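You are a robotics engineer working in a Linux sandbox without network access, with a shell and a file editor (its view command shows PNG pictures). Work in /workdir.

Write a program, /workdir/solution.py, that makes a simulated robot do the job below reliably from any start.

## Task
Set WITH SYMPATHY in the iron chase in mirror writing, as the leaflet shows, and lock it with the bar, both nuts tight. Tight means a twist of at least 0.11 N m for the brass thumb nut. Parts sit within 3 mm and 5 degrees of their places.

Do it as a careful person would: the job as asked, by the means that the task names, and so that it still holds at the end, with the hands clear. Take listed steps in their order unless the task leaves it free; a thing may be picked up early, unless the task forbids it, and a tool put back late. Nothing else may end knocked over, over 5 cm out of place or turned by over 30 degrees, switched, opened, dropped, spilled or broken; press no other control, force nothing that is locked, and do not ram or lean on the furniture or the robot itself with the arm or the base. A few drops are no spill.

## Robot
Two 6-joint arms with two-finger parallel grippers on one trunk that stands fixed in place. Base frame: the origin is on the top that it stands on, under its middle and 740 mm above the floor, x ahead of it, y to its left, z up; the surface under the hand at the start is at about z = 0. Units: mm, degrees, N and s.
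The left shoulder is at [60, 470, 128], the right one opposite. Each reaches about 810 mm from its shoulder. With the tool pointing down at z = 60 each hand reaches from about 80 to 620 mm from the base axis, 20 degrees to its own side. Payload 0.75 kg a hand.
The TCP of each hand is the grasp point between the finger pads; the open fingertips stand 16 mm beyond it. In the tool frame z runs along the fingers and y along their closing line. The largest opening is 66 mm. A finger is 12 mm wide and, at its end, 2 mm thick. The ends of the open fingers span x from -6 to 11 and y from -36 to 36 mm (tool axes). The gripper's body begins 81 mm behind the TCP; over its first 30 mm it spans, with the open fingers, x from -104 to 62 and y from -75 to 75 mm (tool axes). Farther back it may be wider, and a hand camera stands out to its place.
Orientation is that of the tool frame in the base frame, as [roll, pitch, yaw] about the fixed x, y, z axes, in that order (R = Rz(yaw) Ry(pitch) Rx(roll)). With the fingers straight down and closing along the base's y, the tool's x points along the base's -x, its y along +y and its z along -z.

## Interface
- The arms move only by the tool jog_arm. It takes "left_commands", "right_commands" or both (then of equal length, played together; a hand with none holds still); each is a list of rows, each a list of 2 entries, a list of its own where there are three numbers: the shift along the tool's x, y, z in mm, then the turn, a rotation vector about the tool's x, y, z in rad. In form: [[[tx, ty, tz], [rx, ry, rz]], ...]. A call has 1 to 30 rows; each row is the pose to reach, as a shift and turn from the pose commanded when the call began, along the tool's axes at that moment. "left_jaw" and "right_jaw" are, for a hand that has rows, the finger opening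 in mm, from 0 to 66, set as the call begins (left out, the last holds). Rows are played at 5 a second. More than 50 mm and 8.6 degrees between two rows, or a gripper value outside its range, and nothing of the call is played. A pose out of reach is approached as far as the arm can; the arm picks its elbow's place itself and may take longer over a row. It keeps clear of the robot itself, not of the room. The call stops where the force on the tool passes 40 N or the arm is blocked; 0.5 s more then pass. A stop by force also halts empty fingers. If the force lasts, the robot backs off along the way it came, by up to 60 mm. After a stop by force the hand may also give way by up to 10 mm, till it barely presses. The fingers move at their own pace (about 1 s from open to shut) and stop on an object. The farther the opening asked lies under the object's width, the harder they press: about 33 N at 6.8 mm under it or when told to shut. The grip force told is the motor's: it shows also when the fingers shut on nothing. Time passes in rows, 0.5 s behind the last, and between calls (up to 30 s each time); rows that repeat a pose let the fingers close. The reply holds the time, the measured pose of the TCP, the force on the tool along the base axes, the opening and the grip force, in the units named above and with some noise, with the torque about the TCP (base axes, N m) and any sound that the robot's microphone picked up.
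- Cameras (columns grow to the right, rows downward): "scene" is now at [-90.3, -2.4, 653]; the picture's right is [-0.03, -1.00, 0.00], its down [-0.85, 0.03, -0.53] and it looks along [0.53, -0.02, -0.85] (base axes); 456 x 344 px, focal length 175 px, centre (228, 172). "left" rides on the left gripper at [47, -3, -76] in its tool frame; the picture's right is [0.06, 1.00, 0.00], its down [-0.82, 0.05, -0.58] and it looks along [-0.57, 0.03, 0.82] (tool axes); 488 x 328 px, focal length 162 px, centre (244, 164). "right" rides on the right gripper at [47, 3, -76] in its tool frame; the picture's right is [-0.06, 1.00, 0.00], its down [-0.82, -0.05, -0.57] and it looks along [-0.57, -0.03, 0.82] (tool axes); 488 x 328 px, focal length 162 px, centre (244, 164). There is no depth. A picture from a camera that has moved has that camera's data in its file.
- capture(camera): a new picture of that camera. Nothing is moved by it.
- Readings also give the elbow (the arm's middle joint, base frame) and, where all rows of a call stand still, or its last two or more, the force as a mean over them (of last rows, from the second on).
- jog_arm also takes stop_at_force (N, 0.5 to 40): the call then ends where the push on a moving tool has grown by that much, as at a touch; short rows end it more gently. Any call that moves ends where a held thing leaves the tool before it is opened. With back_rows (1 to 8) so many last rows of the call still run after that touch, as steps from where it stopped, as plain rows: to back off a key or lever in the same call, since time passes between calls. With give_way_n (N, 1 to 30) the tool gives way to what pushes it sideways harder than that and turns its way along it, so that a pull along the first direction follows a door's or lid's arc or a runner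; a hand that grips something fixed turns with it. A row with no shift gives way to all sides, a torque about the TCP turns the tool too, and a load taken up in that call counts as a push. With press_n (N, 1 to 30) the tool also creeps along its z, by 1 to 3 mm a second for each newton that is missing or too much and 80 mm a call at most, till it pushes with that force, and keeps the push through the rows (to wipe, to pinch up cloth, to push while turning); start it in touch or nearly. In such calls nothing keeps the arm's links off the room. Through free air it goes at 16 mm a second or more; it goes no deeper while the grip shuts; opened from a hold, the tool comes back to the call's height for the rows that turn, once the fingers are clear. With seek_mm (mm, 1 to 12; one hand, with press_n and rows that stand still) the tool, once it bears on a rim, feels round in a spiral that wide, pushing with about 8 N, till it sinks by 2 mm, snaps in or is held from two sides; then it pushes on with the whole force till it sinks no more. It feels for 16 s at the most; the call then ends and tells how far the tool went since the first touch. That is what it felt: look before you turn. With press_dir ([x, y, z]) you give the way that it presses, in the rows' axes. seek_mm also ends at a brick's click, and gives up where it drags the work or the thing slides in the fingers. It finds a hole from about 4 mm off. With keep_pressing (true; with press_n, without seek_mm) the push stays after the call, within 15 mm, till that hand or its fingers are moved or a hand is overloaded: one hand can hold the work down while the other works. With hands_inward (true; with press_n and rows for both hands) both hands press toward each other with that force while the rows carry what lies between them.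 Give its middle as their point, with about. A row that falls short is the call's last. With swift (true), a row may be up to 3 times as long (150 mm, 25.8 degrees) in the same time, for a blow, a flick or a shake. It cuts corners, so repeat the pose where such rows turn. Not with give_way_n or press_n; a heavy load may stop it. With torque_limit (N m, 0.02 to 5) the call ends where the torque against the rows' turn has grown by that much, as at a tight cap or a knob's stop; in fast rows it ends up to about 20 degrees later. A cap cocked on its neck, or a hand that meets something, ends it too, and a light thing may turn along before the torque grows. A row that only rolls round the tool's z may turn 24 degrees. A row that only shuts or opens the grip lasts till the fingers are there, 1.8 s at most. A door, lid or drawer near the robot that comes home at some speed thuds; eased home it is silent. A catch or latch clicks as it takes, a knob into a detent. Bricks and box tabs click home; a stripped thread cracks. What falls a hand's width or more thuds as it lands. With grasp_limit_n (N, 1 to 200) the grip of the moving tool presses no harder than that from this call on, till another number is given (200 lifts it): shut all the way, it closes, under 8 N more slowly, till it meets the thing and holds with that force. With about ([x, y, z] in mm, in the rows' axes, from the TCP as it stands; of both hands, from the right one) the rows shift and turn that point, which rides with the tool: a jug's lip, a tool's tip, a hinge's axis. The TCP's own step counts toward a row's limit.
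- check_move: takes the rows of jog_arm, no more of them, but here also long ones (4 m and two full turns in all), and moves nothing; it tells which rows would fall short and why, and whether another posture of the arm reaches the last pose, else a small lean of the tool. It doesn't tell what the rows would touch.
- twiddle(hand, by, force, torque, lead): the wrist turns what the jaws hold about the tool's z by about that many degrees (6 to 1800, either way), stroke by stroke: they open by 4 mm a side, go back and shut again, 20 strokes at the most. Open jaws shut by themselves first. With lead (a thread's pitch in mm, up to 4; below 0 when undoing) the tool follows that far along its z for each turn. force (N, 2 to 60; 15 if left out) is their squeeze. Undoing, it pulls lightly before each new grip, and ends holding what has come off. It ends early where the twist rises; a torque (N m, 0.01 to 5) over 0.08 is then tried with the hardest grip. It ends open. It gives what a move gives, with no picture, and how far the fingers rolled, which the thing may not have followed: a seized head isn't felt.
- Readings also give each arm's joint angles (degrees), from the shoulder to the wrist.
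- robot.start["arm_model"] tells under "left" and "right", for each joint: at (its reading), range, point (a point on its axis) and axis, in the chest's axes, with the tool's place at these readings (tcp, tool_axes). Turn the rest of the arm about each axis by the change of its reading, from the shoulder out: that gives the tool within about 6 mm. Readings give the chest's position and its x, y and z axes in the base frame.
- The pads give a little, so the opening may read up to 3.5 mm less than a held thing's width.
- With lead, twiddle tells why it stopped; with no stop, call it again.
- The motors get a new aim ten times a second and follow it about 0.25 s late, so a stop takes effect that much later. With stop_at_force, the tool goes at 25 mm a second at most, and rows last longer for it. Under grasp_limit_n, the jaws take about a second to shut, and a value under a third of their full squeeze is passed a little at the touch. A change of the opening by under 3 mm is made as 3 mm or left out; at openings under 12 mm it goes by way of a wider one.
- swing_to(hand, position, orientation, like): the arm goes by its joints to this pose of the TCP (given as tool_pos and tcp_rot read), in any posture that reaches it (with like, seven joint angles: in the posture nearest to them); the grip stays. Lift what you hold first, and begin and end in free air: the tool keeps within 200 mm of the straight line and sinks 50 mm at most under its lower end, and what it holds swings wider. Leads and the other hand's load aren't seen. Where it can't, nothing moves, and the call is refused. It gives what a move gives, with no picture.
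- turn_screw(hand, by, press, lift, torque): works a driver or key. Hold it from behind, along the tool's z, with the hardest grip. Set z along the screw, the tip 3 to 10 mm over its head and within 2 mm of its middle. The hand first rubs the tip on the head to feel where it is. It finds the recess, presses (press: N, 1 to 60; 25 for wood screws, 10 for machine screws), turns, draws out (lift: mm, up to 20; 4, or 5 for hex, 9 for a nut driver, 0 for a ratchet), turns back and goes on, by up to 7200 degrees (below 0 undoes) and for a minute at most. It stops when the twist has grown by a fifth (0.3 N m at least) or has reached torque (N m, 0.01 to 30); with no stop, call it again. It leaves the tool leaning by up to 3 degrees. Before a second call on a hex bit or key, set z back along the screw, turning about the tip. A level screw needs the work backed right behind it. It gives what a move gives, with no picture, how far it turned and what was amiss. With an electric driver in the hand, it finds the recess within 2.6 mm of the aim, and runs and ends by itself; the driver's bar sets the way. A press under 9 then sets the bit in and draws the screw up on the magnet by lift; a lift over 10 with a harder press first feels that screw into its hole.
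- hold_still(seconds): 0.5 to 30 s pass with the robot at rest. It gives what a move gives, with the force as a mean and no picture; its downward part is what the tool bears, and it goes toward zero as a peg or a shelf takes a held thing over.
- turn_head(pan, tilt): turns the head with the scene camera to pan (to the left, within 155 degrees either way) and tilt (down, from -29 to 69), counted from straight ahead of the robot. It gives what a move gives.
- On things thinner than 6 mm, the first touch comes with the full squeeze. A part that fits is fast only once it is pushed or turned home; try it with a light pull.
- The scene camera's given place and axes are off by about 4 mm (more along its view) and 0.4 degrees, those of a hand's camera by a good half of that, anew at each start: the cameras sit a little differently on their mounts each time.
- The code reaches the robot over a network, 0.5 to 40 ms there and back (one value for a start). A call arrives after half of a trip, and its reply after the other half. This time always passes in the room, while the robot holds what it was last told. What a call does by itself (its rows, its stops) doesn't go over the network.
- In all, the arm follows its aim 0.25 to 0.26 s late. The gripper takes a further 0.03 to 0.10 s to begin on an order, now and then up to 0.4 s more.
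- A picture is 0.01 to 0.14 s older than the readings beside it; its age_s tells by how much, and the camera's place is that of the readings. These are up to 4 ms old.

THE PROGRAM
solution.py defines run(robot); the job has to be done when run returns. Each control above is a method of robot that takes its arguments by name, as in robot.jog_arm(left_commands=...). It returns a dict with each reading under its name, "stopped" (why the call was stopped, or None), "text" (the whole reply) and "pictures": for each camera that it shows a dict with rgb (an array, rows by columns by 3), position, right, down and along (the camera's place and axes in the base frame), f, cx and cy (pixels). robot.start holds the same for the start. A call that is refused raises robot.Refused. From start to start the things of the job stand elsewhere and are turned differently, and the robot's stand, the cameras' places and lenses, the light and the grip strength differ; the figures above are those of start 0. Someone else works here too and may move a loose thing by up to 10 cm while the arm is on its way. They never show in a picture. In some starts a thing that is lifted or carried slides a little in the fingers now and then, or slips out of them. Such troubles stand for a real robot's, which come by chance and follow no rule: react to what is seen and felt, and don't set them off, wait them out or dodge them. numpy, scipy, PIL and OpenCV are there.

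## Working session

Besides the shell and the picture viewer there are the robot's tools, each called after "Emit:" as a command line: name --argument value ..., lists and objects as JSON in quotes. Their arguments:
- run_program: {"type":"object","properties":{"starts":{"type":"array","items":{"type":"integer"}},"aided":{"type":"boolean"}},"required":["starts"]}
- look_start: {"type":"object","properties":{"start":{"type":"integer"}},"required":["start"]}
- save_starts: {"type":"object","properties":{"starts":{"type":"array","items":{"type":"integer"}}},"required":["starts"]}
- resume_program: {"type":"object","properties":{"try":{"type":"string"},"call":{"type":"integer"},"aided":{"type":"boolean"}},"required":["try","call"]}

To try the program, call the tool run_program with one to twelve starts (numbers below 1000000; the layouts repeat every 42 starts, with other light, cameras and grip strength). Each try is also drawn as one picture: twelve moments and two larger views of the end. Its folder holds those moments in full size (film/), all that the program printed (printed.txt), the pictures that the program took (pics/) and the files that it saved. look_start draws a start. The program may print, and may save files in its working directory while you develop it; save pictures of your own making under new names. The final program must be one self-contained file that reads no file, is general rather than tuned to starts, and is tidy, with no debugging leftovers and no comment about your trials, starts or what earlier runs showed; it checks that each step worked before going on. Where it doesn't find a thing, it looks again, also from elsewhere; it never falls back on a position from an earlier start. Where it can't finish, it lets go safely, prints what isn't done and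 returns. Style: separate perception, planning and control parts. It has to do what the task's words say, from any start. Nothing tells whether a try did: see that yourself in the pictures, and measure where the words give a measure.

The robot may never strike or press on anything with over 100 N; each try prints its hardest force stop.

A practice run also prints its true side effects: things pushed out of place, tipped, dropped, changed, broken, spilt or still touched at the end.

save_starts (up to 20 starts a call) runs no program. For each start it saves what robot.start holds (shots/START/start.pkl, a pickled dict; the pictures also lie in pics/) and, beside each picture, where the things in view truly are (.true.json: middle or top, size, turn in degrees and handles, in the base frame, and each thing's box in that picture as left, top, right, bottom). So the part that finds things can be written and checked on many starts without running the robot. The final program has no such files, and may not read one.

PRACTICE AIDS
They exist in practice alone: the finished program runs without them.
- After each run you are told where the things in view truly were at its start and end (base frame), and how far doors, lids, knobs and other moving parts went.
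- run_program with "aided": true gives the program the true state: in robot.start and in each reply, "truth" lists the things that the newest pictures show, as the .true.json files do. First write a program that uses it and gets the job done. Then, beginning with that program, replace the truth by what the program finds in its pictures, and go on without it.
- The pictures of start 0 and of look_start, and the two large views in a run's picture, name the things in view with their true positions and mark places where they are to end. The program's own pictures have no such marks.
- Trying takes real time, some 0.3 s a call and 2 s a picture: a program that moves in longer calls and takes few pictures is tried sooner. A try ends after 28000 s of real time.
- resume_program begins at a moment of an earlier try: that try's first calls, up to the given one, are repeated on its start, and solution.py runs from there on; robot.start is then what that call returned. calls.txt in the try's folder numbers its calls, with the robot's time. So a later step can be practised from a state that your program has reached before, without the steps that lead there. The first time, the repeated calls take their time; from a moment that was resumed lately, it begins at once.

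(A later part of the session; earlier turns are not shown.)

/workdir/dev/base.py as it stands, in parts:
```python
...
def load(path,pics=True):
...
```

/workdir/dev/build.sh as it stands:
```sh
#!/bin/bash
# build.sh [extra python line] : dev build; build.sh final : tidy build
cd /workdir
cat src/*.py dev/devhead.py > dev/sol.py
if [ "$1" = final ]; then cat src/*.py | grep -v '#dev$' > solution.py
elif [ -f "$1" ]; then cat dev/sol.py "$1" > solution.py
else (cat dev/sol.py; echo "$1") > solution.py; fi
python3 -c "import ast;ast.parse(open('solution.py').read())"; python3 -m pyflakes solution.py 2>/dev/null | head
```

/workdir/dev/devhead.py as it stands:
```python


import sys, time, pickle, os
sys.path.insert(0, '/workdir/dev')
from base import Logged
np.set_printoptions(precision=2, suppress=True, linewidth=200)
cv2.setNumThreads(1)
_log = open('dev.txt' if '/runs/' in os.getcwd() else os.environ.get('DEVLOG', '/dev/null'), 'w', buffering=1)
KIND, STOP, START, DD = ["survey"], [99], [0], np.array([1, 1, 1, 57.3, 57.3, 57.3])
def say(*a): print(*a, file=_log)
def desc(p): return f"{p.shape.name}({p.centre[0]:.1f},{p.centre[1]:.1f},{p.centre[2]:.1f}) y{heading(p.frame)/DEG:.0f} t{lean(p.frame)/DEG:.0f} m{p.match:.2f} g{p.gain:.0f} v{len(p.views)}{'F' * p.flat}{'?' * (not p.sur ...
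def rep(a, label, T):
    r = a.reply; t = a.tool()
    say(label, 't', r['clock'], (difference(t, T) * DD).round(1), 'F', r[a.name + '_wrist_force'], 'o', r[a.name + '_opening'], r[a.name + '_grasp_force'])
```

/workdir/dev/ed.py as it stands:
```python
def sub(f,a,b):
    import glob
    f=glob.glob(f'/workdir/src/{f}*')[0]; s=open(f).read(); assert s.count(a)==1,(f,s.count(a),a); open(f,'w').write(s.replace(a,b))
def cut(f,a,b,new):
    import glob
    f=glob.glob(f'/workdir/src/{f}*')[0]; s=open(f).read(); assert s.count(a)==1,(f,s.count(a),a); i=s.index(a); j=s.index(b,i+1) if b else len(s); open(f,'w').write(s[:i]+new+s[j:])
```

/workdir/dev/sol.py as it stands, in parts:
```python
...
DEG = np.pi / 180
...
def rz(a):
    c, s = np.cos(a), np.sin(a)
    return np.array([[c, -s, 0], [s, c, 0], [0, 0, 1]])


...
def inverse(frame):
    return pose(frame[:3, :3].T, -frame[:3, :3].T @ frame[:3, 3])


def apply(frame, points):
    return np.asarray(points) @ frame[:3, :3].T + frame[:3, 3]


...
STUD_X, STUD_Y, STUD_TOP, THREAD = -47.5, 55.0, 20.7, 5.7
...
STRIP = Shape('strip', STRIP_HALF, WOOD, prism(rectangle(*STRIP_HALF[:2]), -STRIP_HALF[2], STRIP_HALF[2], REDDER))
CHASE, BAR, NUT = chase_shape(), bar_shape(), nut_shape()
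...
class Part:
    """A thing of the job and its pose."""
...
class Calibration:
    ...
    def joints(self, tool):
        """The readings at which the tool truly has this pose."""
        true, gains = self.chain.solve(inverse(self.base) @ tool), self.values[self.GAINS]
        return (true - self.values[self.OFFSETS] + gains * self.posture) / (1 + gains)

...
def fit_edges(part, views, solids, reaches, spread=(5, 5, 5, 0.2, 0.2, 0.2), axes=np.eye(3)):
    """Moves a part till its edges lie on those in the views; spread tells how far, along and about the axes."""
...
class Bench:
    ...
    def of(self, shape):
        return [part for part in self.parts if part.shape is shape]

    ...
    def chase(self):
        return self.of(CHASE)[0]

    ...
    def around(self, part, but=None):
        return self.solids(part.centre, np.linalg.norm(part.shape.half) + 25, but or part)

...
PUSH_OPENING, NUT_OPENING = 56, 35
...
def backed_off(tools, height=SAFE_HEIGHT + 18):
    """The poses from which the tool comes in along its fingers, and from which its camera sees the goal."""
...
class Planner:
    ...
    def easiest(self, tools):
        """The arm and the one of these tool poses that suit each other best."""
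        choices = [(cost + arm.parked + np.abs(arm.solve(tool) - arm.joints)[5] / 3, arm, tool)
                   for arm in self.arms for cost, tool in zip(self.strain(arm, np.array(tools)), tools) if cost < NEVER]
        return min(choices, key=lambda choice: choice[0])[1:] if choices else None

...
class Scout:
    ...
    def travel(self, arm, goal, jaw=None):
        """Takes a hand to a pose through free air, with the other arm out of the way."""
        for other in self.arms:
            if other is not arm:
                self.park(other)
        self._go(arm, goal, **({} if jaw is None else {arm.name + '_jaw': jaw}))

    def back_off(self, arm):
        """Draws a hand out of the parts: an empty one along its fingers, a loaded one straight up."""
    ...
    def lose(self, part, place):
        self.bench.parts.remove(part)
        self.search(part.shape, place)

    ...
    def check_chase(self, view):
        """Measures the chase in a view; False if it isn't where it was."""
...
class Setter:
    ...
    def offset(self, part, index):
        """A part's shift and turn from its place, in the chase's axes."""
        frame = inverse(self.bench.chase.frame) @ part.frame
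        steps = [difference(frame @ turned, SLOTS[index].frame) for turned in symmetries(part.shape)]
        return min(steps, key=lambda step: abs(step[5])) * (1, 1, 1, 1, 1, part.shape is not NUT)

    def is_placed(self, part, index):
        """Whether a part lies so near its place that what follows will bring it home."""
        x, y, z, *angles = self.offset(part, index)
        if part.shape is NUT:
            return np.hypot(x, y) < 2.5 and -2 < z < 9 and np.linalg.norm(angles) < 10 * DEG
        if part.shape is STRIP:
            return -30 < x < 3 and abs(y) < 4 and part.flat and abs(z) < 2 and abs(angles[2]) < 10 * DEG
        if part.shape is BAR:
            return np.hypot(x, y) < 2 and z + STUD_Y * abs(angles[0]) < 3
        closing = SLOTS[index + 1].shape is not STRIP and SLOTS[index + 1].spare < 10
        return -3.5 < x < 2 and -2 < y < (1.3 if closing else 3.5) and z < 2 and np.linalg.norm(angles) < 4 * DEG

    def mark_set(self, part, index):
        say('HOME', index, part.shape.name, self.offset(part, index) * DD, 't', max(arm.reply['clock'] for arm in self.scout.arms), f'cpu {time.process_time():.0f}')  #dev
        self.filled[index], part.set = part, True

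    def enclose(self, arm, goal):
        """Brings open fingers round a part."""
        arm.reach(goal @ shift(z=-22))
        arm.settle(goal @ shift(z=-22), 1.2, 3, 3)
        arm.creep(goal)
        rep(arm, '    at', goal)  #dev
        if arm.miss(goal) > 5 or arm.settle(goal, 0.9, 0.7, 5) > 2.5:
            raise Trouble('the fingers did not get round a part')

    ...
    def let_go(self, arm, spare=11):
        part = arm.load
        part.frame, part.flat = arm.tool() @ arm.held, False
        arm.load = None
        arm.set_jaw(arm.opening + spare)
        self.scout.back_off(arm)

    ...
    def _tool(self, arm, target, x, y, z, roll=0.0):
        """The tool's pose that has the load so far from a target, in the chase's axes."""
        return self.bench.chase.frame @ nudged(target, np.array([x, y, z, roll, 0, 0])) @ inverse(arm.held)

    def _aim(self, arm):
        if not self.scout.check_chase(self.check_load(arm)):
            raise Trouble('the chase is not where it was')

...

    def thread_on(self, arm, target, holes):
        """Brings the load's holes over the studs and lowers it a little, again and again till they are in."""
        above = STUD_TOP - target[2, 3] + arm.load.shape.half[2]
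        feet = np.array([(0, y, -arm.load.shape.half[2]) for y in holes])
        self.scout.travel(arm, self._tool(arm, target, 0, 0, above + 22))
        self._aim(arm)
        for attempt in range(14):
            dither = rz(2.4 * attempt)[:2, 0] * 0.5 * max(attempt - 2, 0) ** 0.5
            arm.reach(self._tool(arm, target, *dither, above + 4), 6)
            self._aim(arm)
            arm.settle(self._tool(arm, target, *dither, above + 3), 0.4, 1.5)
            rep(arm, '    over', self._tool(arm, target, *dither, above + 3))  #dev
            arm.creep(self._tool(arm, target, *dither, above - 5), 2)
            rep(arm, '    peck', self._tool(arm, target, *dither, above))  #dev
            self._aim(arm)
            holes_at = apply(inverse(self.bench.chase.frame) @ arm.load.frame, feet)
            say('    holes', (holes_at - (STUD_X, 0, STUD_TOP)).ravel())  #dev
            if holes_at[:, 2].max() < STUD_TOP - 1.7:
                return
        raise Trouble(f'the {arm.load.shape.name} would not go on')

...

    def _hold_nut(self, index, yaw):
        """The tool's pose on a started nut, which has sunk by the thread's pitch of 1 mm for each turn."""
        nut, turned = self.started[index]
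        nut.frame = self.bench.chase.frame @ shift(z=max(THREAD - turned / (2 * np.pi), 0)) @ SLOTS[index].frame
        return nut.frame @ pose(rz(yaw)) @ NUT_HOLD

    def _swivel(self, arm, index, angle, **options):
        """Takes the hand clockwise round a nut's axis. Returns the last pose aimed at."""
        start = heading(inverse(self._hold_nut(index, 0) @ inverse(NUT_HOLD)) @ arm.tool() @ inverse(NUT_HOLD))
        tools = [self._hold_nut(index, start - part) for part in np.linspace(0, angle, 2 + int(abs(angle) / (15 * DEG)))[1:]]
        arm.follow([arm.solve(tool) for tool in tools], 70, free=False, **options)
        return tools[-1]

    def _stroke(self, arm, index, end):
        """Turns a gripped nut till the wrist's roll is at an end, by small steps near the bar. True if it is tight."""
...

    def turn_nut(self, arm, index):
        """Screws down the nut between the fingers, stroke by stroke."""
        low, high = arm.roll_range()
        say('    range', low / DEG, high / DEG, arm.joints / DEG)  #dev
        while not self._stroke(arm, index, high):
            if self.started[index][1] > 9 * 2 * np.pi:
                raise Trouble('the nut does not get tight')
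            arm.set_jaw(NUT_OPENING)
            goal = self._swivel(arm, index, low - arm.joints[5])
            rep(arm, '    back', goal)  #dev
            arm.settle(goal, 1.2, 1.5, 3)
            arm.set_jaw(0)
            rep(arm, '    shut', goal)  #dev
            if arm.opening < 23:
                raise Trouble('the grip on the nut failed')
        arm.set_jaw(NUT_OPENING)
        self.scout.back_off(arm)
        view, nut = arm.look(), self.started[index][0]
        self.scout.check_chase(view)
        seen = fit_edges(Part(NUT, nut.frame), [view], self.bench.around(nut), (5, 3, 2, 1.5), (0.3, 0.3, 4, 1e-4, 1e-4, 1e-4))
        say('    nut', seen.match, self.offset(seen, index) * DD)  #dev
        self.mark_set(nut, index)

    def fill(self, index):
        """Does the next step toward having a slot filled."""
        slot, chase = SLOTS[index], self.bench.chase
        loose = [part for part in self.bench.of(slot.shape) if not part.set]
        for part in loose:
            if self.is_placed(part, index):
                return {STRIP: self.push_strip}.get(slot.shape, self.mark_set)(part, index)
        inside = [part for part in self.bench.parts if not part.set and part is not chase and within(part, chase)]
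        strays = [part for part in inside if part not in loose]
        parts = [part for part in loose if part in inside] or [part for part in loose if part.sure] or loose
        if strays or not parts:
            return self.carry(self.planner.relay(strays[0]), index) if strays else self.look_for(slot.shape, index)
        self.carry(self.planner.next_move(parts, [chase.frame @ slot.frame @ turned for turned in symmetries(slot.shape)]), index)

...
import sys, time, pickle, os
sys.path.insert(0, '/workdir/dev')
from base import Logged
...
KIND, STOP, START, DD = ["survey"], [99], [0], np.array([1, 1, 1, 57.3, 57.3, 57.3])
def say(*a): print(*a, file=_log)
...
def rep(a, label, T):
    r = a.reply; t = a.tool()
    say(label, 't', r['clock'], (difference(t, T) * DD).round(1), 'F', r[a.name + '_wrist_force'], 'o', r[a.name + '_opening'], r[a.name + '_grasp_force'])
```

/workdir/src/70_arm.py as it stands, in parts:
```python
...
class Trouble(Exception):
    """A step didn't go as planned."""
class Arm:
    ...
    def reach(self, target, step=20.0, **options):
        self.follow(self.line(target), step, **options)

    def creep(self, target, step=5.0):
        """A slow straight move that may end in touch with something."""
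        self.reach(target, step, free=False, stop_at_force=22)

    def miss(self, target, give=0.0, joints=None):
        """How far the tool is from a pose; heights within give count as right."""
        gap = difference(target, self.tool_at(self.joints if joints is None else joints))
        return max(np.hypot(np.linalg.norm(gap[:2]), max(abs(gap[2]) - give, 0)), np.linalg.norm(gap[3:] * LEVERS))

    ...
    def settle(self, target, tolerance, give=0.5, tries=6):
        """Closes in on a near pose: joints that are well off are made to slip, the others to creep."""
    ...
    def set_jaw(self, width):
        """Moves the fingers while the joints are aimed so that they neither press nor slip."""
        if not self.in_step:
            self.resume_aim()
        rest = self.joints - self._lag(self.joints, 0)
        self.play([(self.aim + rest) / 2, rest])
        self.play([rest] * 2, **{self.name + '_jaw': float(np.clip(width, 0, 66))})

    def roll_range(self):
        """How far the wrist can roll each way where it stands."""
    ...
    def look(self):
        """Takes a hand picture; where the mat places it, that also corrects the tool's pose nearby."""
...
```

```bash
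cd /workdir; for s in 7 49; do cat runs/027_start$s/dev.txt | sed 's/F \[.*//; s/  */ /g' | cut -c1-150; done
```

```text
at r=350 q=[-44.06 14.3 100.03 -0.18 65.44 -9.39] t 6.6 [ 0.1 0.5 0.9 -0.3 -0.1 0. ] 
RES 350 0 0.6 0
at r=450 q=[-32.81 32.01 75.04 -0.02 72.81 -35.3 ] t 11.0 [-0.3 0.5 -0.5 -0.1 -0.1 0.2] 
RES 450 0 0.61 0
at r=540 q=[-42.56 51.77 41.15 -0.09 87.04 -27.65] t 15.4 [ 0.6 0.6 2.1 -0.1 0. -0. ] 
 settle [ 0. 0. 0.4 -0.23 -0.41 -0.04] [-0.01 0.25 0.07 -0.23 -0.1 0.01] t 17.1 [ 0. -0. -0.6 -0.1 0.3 -0. ] 
RES 540 0 0.16 1
T the left arm cannot reach that far
at r=350 q=[-49.01 14.3 99.88 0. 65.82 25.59] t 22.6 [-0.2 0.8 1.6 0. -0. 0.1] 
 settle [ 0. 0. 0.29 -0.11 -0.68 0.11] [ 0.07 0.04 0.16 -0.29 -0.29 0.19] t 24.4 [-0.5 0.4 0.6 -0.2 0.1 0.1] 
 settle [ 0. 0. 0. 0.04 -0.18 0.04] [ 0.15 0. -0.08 -0.1 -0.1 0.19] t 26.1 [ 0.5 0.2 1. -0.4 0.1 0.1] 
 settle [ 0. 0. 0. -0.15 0.05 0.12] [ 0.01 -0.02 0.01 -0. 0.02 0.01] t 27.8 [ 0.5 0.3 1.1 -0.4 0.1 0.1] 
 settle [ 0. 0. 0. -0.17 0.03 0.13] [ 0.21 -0.06 0.06 -0.4 0.18 0.67] t 29.5 [-0.1 1. 1.2 -0.5 0.5 -0.2] 
 settle [-0.51 0. 0. 0.8 -0.25 -1.08] [-0.44 0.05 -0.1 1.03 -0.07 -0.86] t 31.3 [ 0.9 0.8 1.4 -0. -0.3 -0.2] 
 settle [ 0. 0. 0. -0.38 -0.01 -0.09] [-0.01 -0.07 0.09 -0.54 -0.12 -0.09] t 33.0 [-0.5 -0.3 1.4 -0.4 -0. 0.1] 
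RES 350 1 0.59 6
at r=450 q=[-46.58 32.22 74.44 0.05 73.26 59.31] t 37.4 [ 0.5 -0.6 0.9 -0. -0.1 0. ] 
 settle [0. 0. 0. 0.01 0.23 0.03] [-0.03 0.06 0.13 0.02 0.17 -0.04] t 39.1 [-0.5 0.2 -0.2 0.2 0.1 0. ] 
 settle [ 0. 0. 0. 0.06 -0.13 0.01] [ 0.05 -0.02 -0.06 0.07 -0.24 0.13] t 40.8 [ 0.7 -0.2 0.2 0.1 -0.1 -0.1] 
 settle [ 0. 0. 0. -0.11 0.18 -0.04] [-0.08 -0.04 0.06 0.02 0.34 -0.08] t 42.5 [-0.7 0.5 0.2 0.3 0.1 -0.1] 
 settle [ 0. 0. 0. 0.04 -0.24 -0.08] [ 0.03 -0. -0.08 -0.07 -0.19 -0.25] t 44.2 [ 0. -0.3 0.6 0.1 -0. 0.2] 
RES 450 1 0.32 4
at r=540 q=[-29.47 51.81 41.01 -0.03 86.95 -56.17] t 50.8 [ 0.3 -1.2 2.4 -0.1 -0.2 -0. ] 
 settle [ 0. 0. 0.46 0.26 -0.25 -0.05] [-0.05 0.06 0.47 0.28 -0.11 -0.07] t 52.5 [-0.7 -0.1 -0.6 0.3 0. -0. ] 
 settle [ 0. 0. 0. 0.13 -0.16 -0.05] [ 0.01 0.02 -0.06 0. 0.04 0.01] t 54.3 [-0.6 -0.1 -0.5 0.3 0. -0. ] 
 settle [ 0. 0. 0. 0.11 -0.14 -0.05] [ 0.03 -0.11 0.17 0.03 -0.2 0.03] t 56.0 [-0.3 0.2 -0.4 0.3 -0.1 -0. ] 
RES 540 1 0.36 3
T the left arm cannot reach that far
at r=350 q=[-27.42 14.55 99.69 0.03 65.56 -6.83] t 61.3 [ 1.1 -0.2 1. -0.1 -0.2 -0.2] 
 settle [ 0. 0. 0. -0.1 0.31 -0.19] [-0. 0.02 -0.04 -0.05 0.42 -0.38] t 63.0 [-0.1 0.2 1.1 0.1 0.2 0.2] 
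RES 350 0 0.44 1
at r=450 q=[-47.39 32.44 74.1 0. 73.47 -30.39] t 67.6 [ 1.7 -0.7 0.9 0. 0. -0.2] 
 settle [ 0. 0. 0. -0.24 0.47 -0.17] [-0.05 -0.07 0.28 -0.27 0.23 -0.18] t 69.3 [-0.7 0. 0.1 0.1 0.5 -0. ] 
RES 450 0 0.68 1
at r=540 q=[-45.4 52.46 40.73 0.02 87.04 -59.5 ] t 73.5 [ 1. -0.8 -2.2 0.2 0.1 -0.1] 
 settle [ 0. 0. -0.42 -0.03 0.82 -0.06] [-0.04 -0.04 -0.49 -0.12 0.71 -0.03] t 75.2 [ 0. -0.9 0.7 0.2 0.4 -0.1] 
 settle [ 0. 0. 0. 0.19 0.18 -0.07] [ 0.04 -0.18 -0.25 0.22 0.41 0.03] t 77.0 [ 0.5 0.2 3.7 0.4 0.2 -0.1] 
 settle [ 0. 0. 0.71 -0.13 -0.69 -0.06] [ 0.02 0.06 0.47 -0.19 -0.65 0.02] t 78.7 [ 0.5 -0.5 0.7 0.1 0.2 -0.1] 
RES 540 0 0.74 3
T the left arm cannot reach that far
at r=350 q=[-48.74 14.54 99.67 0. 65.8 -42.84] t 84.0 [ 0.5 -0.1 1.2 0. 0. -0.3] 
 settle [ 0. 0. 0. -0.1 0.12 -0.21] [ 0.14 -0.01 0.01 -0.38 0.08 0.1 ] t 85.7 [ 0. -0.1 1.2 -0.2 0.3 -0.1] 
RES 350 1 0.17 1
at r=450 q=[-24.98 32. 74.76 0.08 73.03 -47.9 ] t 90.3 [-0.4 -1. 1. -0. -0.2 -0.2] 
 settle [ 0. 0. 0. 0.31 0.03 -0.33] [ 0.02 0.02 -0.02 0.3 0.02 -0.37] t 92.0 [ 0.1 0. 1. 0.3 -0.3 0.1] 
RES 450 1 0.19 1
at r=540 q=[-29.85 51.53 41.98 0.06 86.41 54.95] t 97.7 [-0.7 0.4 -0. 0. -0.1 -0.1] 
 settle [ 0. 0. 0. -0.01 -0.22 -0.06] [-0.02 -0.03 0.12 0.03 -0.31 -0.03] t 99.5 [-0.2 -0. -0.3 -0.1 -0.3 -0.1] 
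RES 540 1 0.16 1
T the left arm cannot reach that far
at r=350 q=[-40.43 14.46 99.86 -0.08 65.57 77.11] t 7.9 [-0.3 -0.6 1. -0.1 -0. -0.1] 
RES 350 0 0.77 0
at r=450 q=[-24.32 32.26 74.47 -0.04 73.4 29.59] t 12.8 [ 0. -0.2 0.6 0. 0.1 -0. ] 
RES 450 0 0.2 0
at r=540 q=[-32.63 51.87 41.19 -0.09 86.83 -7.62] t 17.1 [ 0.4 -0.3 1.2 -0.1 -0. 0. ] 
RES 540 0 0.75 0
T the left arm cannot reach that far
at r=350 q=[-41.33 14.41 99.83 -0.13 65.57 -84.88] t 22.9 [ 0.1 -0.5 1.4 -0.2 -0.1 0. ] 
 settle [ 0. 0. 0. 0.09 0.1 -0.02] [-0. -0.01 -0.01 0.14 0.31 -0.06] t 24.6 [-0.4 0.5 1.5 0.1 0.1 0. ] 
 settle [ 0. 0. 0.28 -0.04 -0.65 0.03] [ 0.02 -0.04 0.19 -0.05 -0.66 0.04] t 26.4 [ 0.5 -0.3 0.8 -0.3 -0.3 0. ] 
 settle [ 0. 0. 0. -0.04 0.15 0.03] [ 0. -0.02 0.03 -0. -0.01 0. ] t 28.1 [ 0.4 -0.2 0.8 -0.3 -0.3 0. ] 
 settle [ 0. 0. 0. -0.04 0.11 0.03] [ 0. -0.01 -0.01 0. 0.02 -0. ] t 29.8 [ 0.4 -0.2 0.9 -0.3 -0.3 0. ] 
 settle [ 0. 0. 0. -0.04 0.11 0.03] [ 0. -0.03 0.02 -0. 0.01 0. ] t 31.6 [ 0.3 -0.1 1. -0.3 -0.3 0. ] 
RES 350 1 0.28 5
at r=450 q=[-37.88 32.12 74.66 -0.02 73.13 -76.87] t 36.1 [ 0. -0.3 0.8 -0.1 -0.1 0.2] 
RES 450 1 0.29 0
at r=540 q=[-49.24 51.79 40.97 -0.05 87.11 65.26] t 42.5 [-0. -0.6 3.1 -0.1 -0. 0.1] 
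 settle [ 0. 0. 0.59 0.12 -0.5 0.07] [ 0. 0.03 0.64 0.24 -0.23 -0.01] t 44.2 [-0.4 1.2 -0.5 0.4 0.1 0.1] 
 settle [ 0. 0. 0. -0.13 -0.34 0.08] [ 0.01 0.02 -0.2 -0.14 -0. 0.02] t 46.0 [-0.2 0.4 0.3 0.1 0. 0.1] 
 settle [ 0. 0. 0. -0.03 -0.13 0.08] [-0.01 0.06 -0.16 -0. 0.1 -0.01] t 47.7 [-0.1 0.2 0.6 0.1 0. 0.1] 
RES 540 1 0.22 3
T the left arm cannot reach that far
at r=350 q=[-45.2 14.43 99.85 -0.03 65.4 -13.39] t 53.7 [ 0.5 -0.7 1.2 -0.2 -0.2 -0.2] 
 settle [ 0. 0. 0.25 0.05 -0.17 -0.24] [-0. 0.01 0.2 0.03 -0.31 -0.31] t 55.4 [ 0.5 -0.6 0.2 -0.3 -0.3 0.1] 
RES 350 0 0.73 1
at r=450 q=[-26.7 32.05 74.89 0.02 72.84 -67.71] t 60.5 [ 0.3 0.4 0.2 -0.1 -0.2 -0. ] 
RES 450 0 0.54 0
at r=540 q=[-45.62 52.13 40.93 -0.03 87.16 -34.72] t 65.0 [ 0.2 -0.2 0.1 0.1 0.2 0. ] 
RES 540 0 0.27 0
T the left arm cannot reach that far
at r=350 q=[-19.83 14.44 100.03 0.13 65.1 10.92] t 71.0 [ 1. 0.2 0.3 -0. -0.4 -0.1] 
 settle [ 0. 0. 0. -0.18 0.25 -0.01] [ 0.02 0.02 -0.03 -0.02 0.42 0.03] t 72.7 [-0.2 0.7 0.3 0.1 -0.1 -0.1] 
 settle [ 0. 0. 0. -0.2 -0.13 -0. ] [ 0.01 -0.04 0. -0.02 -0.07 0.02] t 74.4 [-0. 0.6 0.5 0. -0.1 -0.1] 
 settle [ 0. 0. 0. -0.19 -0.06 -0.01] [-0.01 0.01 -0.05 -0. 0.04 -0.01] t 76.2 [ 0.1 0.5 0.7 0. -0.1 -0.1] 
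 settle [ 0. 0. 0. -0.17 -0.03 -0.02] [-0.08 -0.04 0.01 -0.02 -0.07 0.03] t 77.9 [ 0.1 -0.1 0.9 -0. -0.2 -0.2] 
RES 350 1 0.2 4
at r=450 q=[-26.52 32.25 74.51 0.07 73.05 -19.74] t 82.3 [ 1.2 -0.1 0.5 -0. -0.2 0.1] 
 settle [ 0. 0. 0. -0.14 0.33 0.17] [-0.01 0.06 -0.08 -0.24 0.36 0.06] t 84.1 [ 0. -0.5 0.4 -0.1 0.2 0.1] 
 settle [0. 0. 0. 0.13 0.07 0.09] [-0.01 0.01 -0.06 0. 0.05 -0.01] t 85.8 [ 0.1 -0.6 0.6 -0.1 0.2 0.1] 
 settle [0. 0. 0. 0.14 0.11 0.08] [ 0.01 -0.05 0.06 0.26 0.18 0.14] t 87.5 [-0.3 0.7 0.7 0.2 0.3 -0.1] 
 settle [ 0. 0. 0. -0.15 -0.16 -0.03] [ 0.04 0.03 -0.11 -0.26 -0.12 0.02] t 89.3 [ 0.3 -0.2 1. -0.1 0.2 0. ] 
RES 450 1 0.39 4
at r=540 q=[-42.52 52.18 40.92 -0.05 87.03 -67.02] t 93.8 [ 0.5 -0.5 -0.3 0.1 0.1 -0. ] 
 settle [ 0. 0. 0. 0.01 0.2 -0.02] [-0.01 -0.07 0.22 -0.2 0.15 0. ] t 95.5 [-1. -0.2 -0.8 0.1 0.5 -0. ] 
 settle [ 0. 0. 0. 0.24 -0.17 -0.03] [ 0. -0. -0.19 0.05 0.06 -0. ] t 97.3 [-0.5 -0.4 0.2 0.1 0.4 -0. ] 
 settle [ 0. 0. 0. 0.18 -0.03 -0.03] [ 0.01 0.02 -0.09 0. 0.07 0.01] t 99.0 [-0.4 -0.4 0.5 0.1 0.4 -0. ] 
 settle [ 0. 0. 0. 0.16 -0.01 -0.03] [ 0. -0.03 -0. 0.05 -0.1 -0. ] t 100.7 [ 0. -0.5 0.8 0. 0.2 -0. ] 
 settle [ 0. 0. 0. 0.11 0.1 -0.03] [-0.01 0.05 -0.13 0.04 0.17 -0.02] t 102.5 [-0.1 -0.4 1. 0.1 0.3 -0. ] 
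 settle [ 0. 0. 0. 0.1 0.06 -0.02] [ 0.04 -0.05 -0.01 -0.09 0.1 0.14] t 104.2 [-0.3 -0.2 1.5 0.1 0.4 -0.1] 
RES 540 1 0.35 6
T the left arm cannot reach that far
```

```bash
cd /workdir
cat > tmp/e2.py <<'EOF'
import sys; sys.path.insert(0,'/workdir/dev')
from ed import *
sub('80','''        if arm.miss(goal) > 5 or arm.settle(goal, 0.9, 0.7, 5) > 2.5:''','''        if (inverse(arm.tool()) @ goal)[2, 3] > 6 or arm.settle(goal, 0.9, 1, 5) > 2.5:''')
sub('80','''        if part.shape is NUT:
            return np.hypot(x, y) < 2.5 and -2 < z < 9 and np.linalg.norm(angles) < 10 * DEG
''','''        if part.shape is NUT:
            return np.hypot(x, y) < 2 and -2 < z < 8 and np.linalg.norm(angles) < 6 * DEG
''')
cut('80','    def thread_on(self','    def _hold_nut', '''    def _peck(self, arm, target, aside, above, holes):
        """Lowers the load onto the studs' tops, harder if it seems to give. True if they have gone into its holes."""
        feet = np.array([(0, y, -arm.load.shape.half[2]) for y in holes])
        for push in (5, 8):
            arm.creep(self._tool(arm, target, *aside, above - push), 2)
            rep(arm, '    peck', self._tool(arm, target, *aside, above))  #dev
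            self._aim(arm)
            depth = STUD_TOP - apply(inverse(self.bench.chase.frame) @ arm.load.frame, feet)[:, 2].max()
            say('    holes', (apply(inverse(self.bench.chase.frame) @ arm.load.frame, feet) - (STUD_X, 0, STUD_TOP)).ravel())  #dev
            if not 1.6 < depth < 3:
                break
        return depth > 2.6

    def thread_on(self, arm, target, holes):
        """Brings the load's holes over the studs and lowers it a little, again and again till they are in."""
        above = STUD_TOP - target[2, 3] + arm.load.shape.half[2]
        self.scout.travel(arm, self._tool(arm, target, 0, 0, above + 22))
        self._aim(arm)
        for attempt in range(14):
            aside = rz(2.4 * attempt)[:2, 0] * 0.6 * max(attempt - 1, 0) ** 0.5
            arm.reach(self._tool(arm, target, *aside, above + 4), 6)
            self._aim(arm)
            arm.settle(self._tool(arm, target, *aside, above + 3), 0.45, 1.5)
            rep(arm, '    over', self._tool(arm, target, *aside, above + 3))  #dev
            if self._peck(arm, target, aside, above, holes):
                return
        raise Trouble(f'the {arm.load.shape.name} would not go on')

    def set_bar(self, arm, index, target):
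        """Threads the bar on the studs, dips one end in, touches the wall with it and lowers the other."""
        self.thread_on(arm, target, (-STUD_Y, STUD_Y))
        for side in (1, -1, 1, -1):
            for x, y, z, roll in ((0, 2, 18, 3), (0, 2, 14, 3), (-0.5, -3.3, 14, 3), (-0.5, -2.2, 7, 0)):
                goal = self._tool(arm, target, x, side * y, z, side * roll * DEG)
                arm.creep(goal, 4)
                rep(arm, f'    dip {side} {z}', goal)  #dev
            if (arm.tool() - goal)[2, 3] < 2.5:
                return self.let_go(arm, 5)
        raise Trouble('the bar does not go down')

    def set_nut(self, arm, index, target):
        self.thread_on(arm, target, (0,))
        nut, arm.load = arm.load, None
        nut.set, self.started[index] = True, [nut, 0.0]
        self.turn_nut(arm, index)

    def resume_nut(self, nut, index):
        """Takes hold again of a nut that was left on its stud."""
        nut.set, self.started[index] = True, self.started.get(index, [nut, 0.0])
        choice = self.planner.easiest([self._hold_nut(index, yaw) for yaw in np.arange(0, 360, 30) * DEG])
        if choice is None:
            raise Trouble('the nut is out of reach')
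        arm, tool = choice[0], inverse(nut.frame) @ choice[1]
        self.scout.travel(arm, backed_off(nut.frame @ tool), NUT_OPENING + 5)
        height = self._nut_height(arm, index)
        self.started[index][1] = max(self.started[index][1], (THREAD - height + 1.5) * 2 * np.pi)
        self.enclose(arm, nut.frame @ tool)
        self._grip_nut(arm)
        self.turn_nut(arm, index)

    def _nut_height(self, arm, index):
        """How far a started nut is seen to be above the bar. One that isn't on its stud is looked for."""
        view, nut = arm.look(), self.started[index][0]
        self.scout.check_chase(view)
        seen = fit_edges(Part(NUT, nut.frame), [view], self.bench.around(nut), (5, 3, 2, 1.5), (0.3, 0.3, 4, 1e-4, 1e-4, 1e-4))
        say('    nut', seen.match, self.offset(seen, index) * DD)  #dev
        if seen.match < 0.45:
            del self.started[index]
            self.scout.lose(nut, nut.centre)
            raise Trouble('the nut is not on its stud')
        return self.offset(seen, index)[2]

    def _grip_nut(self, arm):
        arm.set_jaw(0)
        if arm.opening < 23:
            arm.set_jaw(NUT_OPENING)
            raise Trouble('the grip on the nut failed')

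''')
cut('80','    def turn_nut(self','    def fill(self', '''    def turn_nut(self, arm, index):
        """Screws down the nut between the fingers, stroke by stroke."""
        low, high = arm.roll_range()
        say('    range', low / DEG, high / DEG, arm.joints / DEG)  #dev
        try:
            while not self._stroke(arm, index, high):
                if self.started[index][1] > 10 * 2 * np.pi:
                    raise Trouble('the nut does not get tight')
                arm.set_jaw(NUT_OPENING)
                goal = self._swivel(arm, index, low - arm.joints[5])
                rep(arm, '    back', goal)  #dev
                arm.settle(goal, 1.2, 1.5, 3)
                self._grip_nut(arm)
                rep(arm, '    shut', goal)  #dev
        finally:
            arm.set_jaw(NUT_OPENING)
        self.scout.back_off(arm)
        if self._nut_height(arm, index) < 4:
            self.mark_set(self.started[index][0], index)

''')
sub('80','''        loose = [part for part in self.bench.of(slot.shape) if not part.set]
        for part in loose:
            if self.is_placed(part, index):
                return {STRIP: self.push_strip}.get(slot.shape, self.mark_set)(part, index)
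''','''        if index in self.started:
            return self.resume_nut(self.started[index][0], index)
        loose = [part for part in self.bench.of(slot.shape) if not part.set]
        for part in loose:
            if self.is_placed(part, index):
                return {STRIP: self.push_strip, NUT: self.resume_nut}.get(slot.shape, self.mark_set)(part, index)
''')
EOF
python3 tmp/e2.py; dev/build.sh
```

```text
(no output)
```

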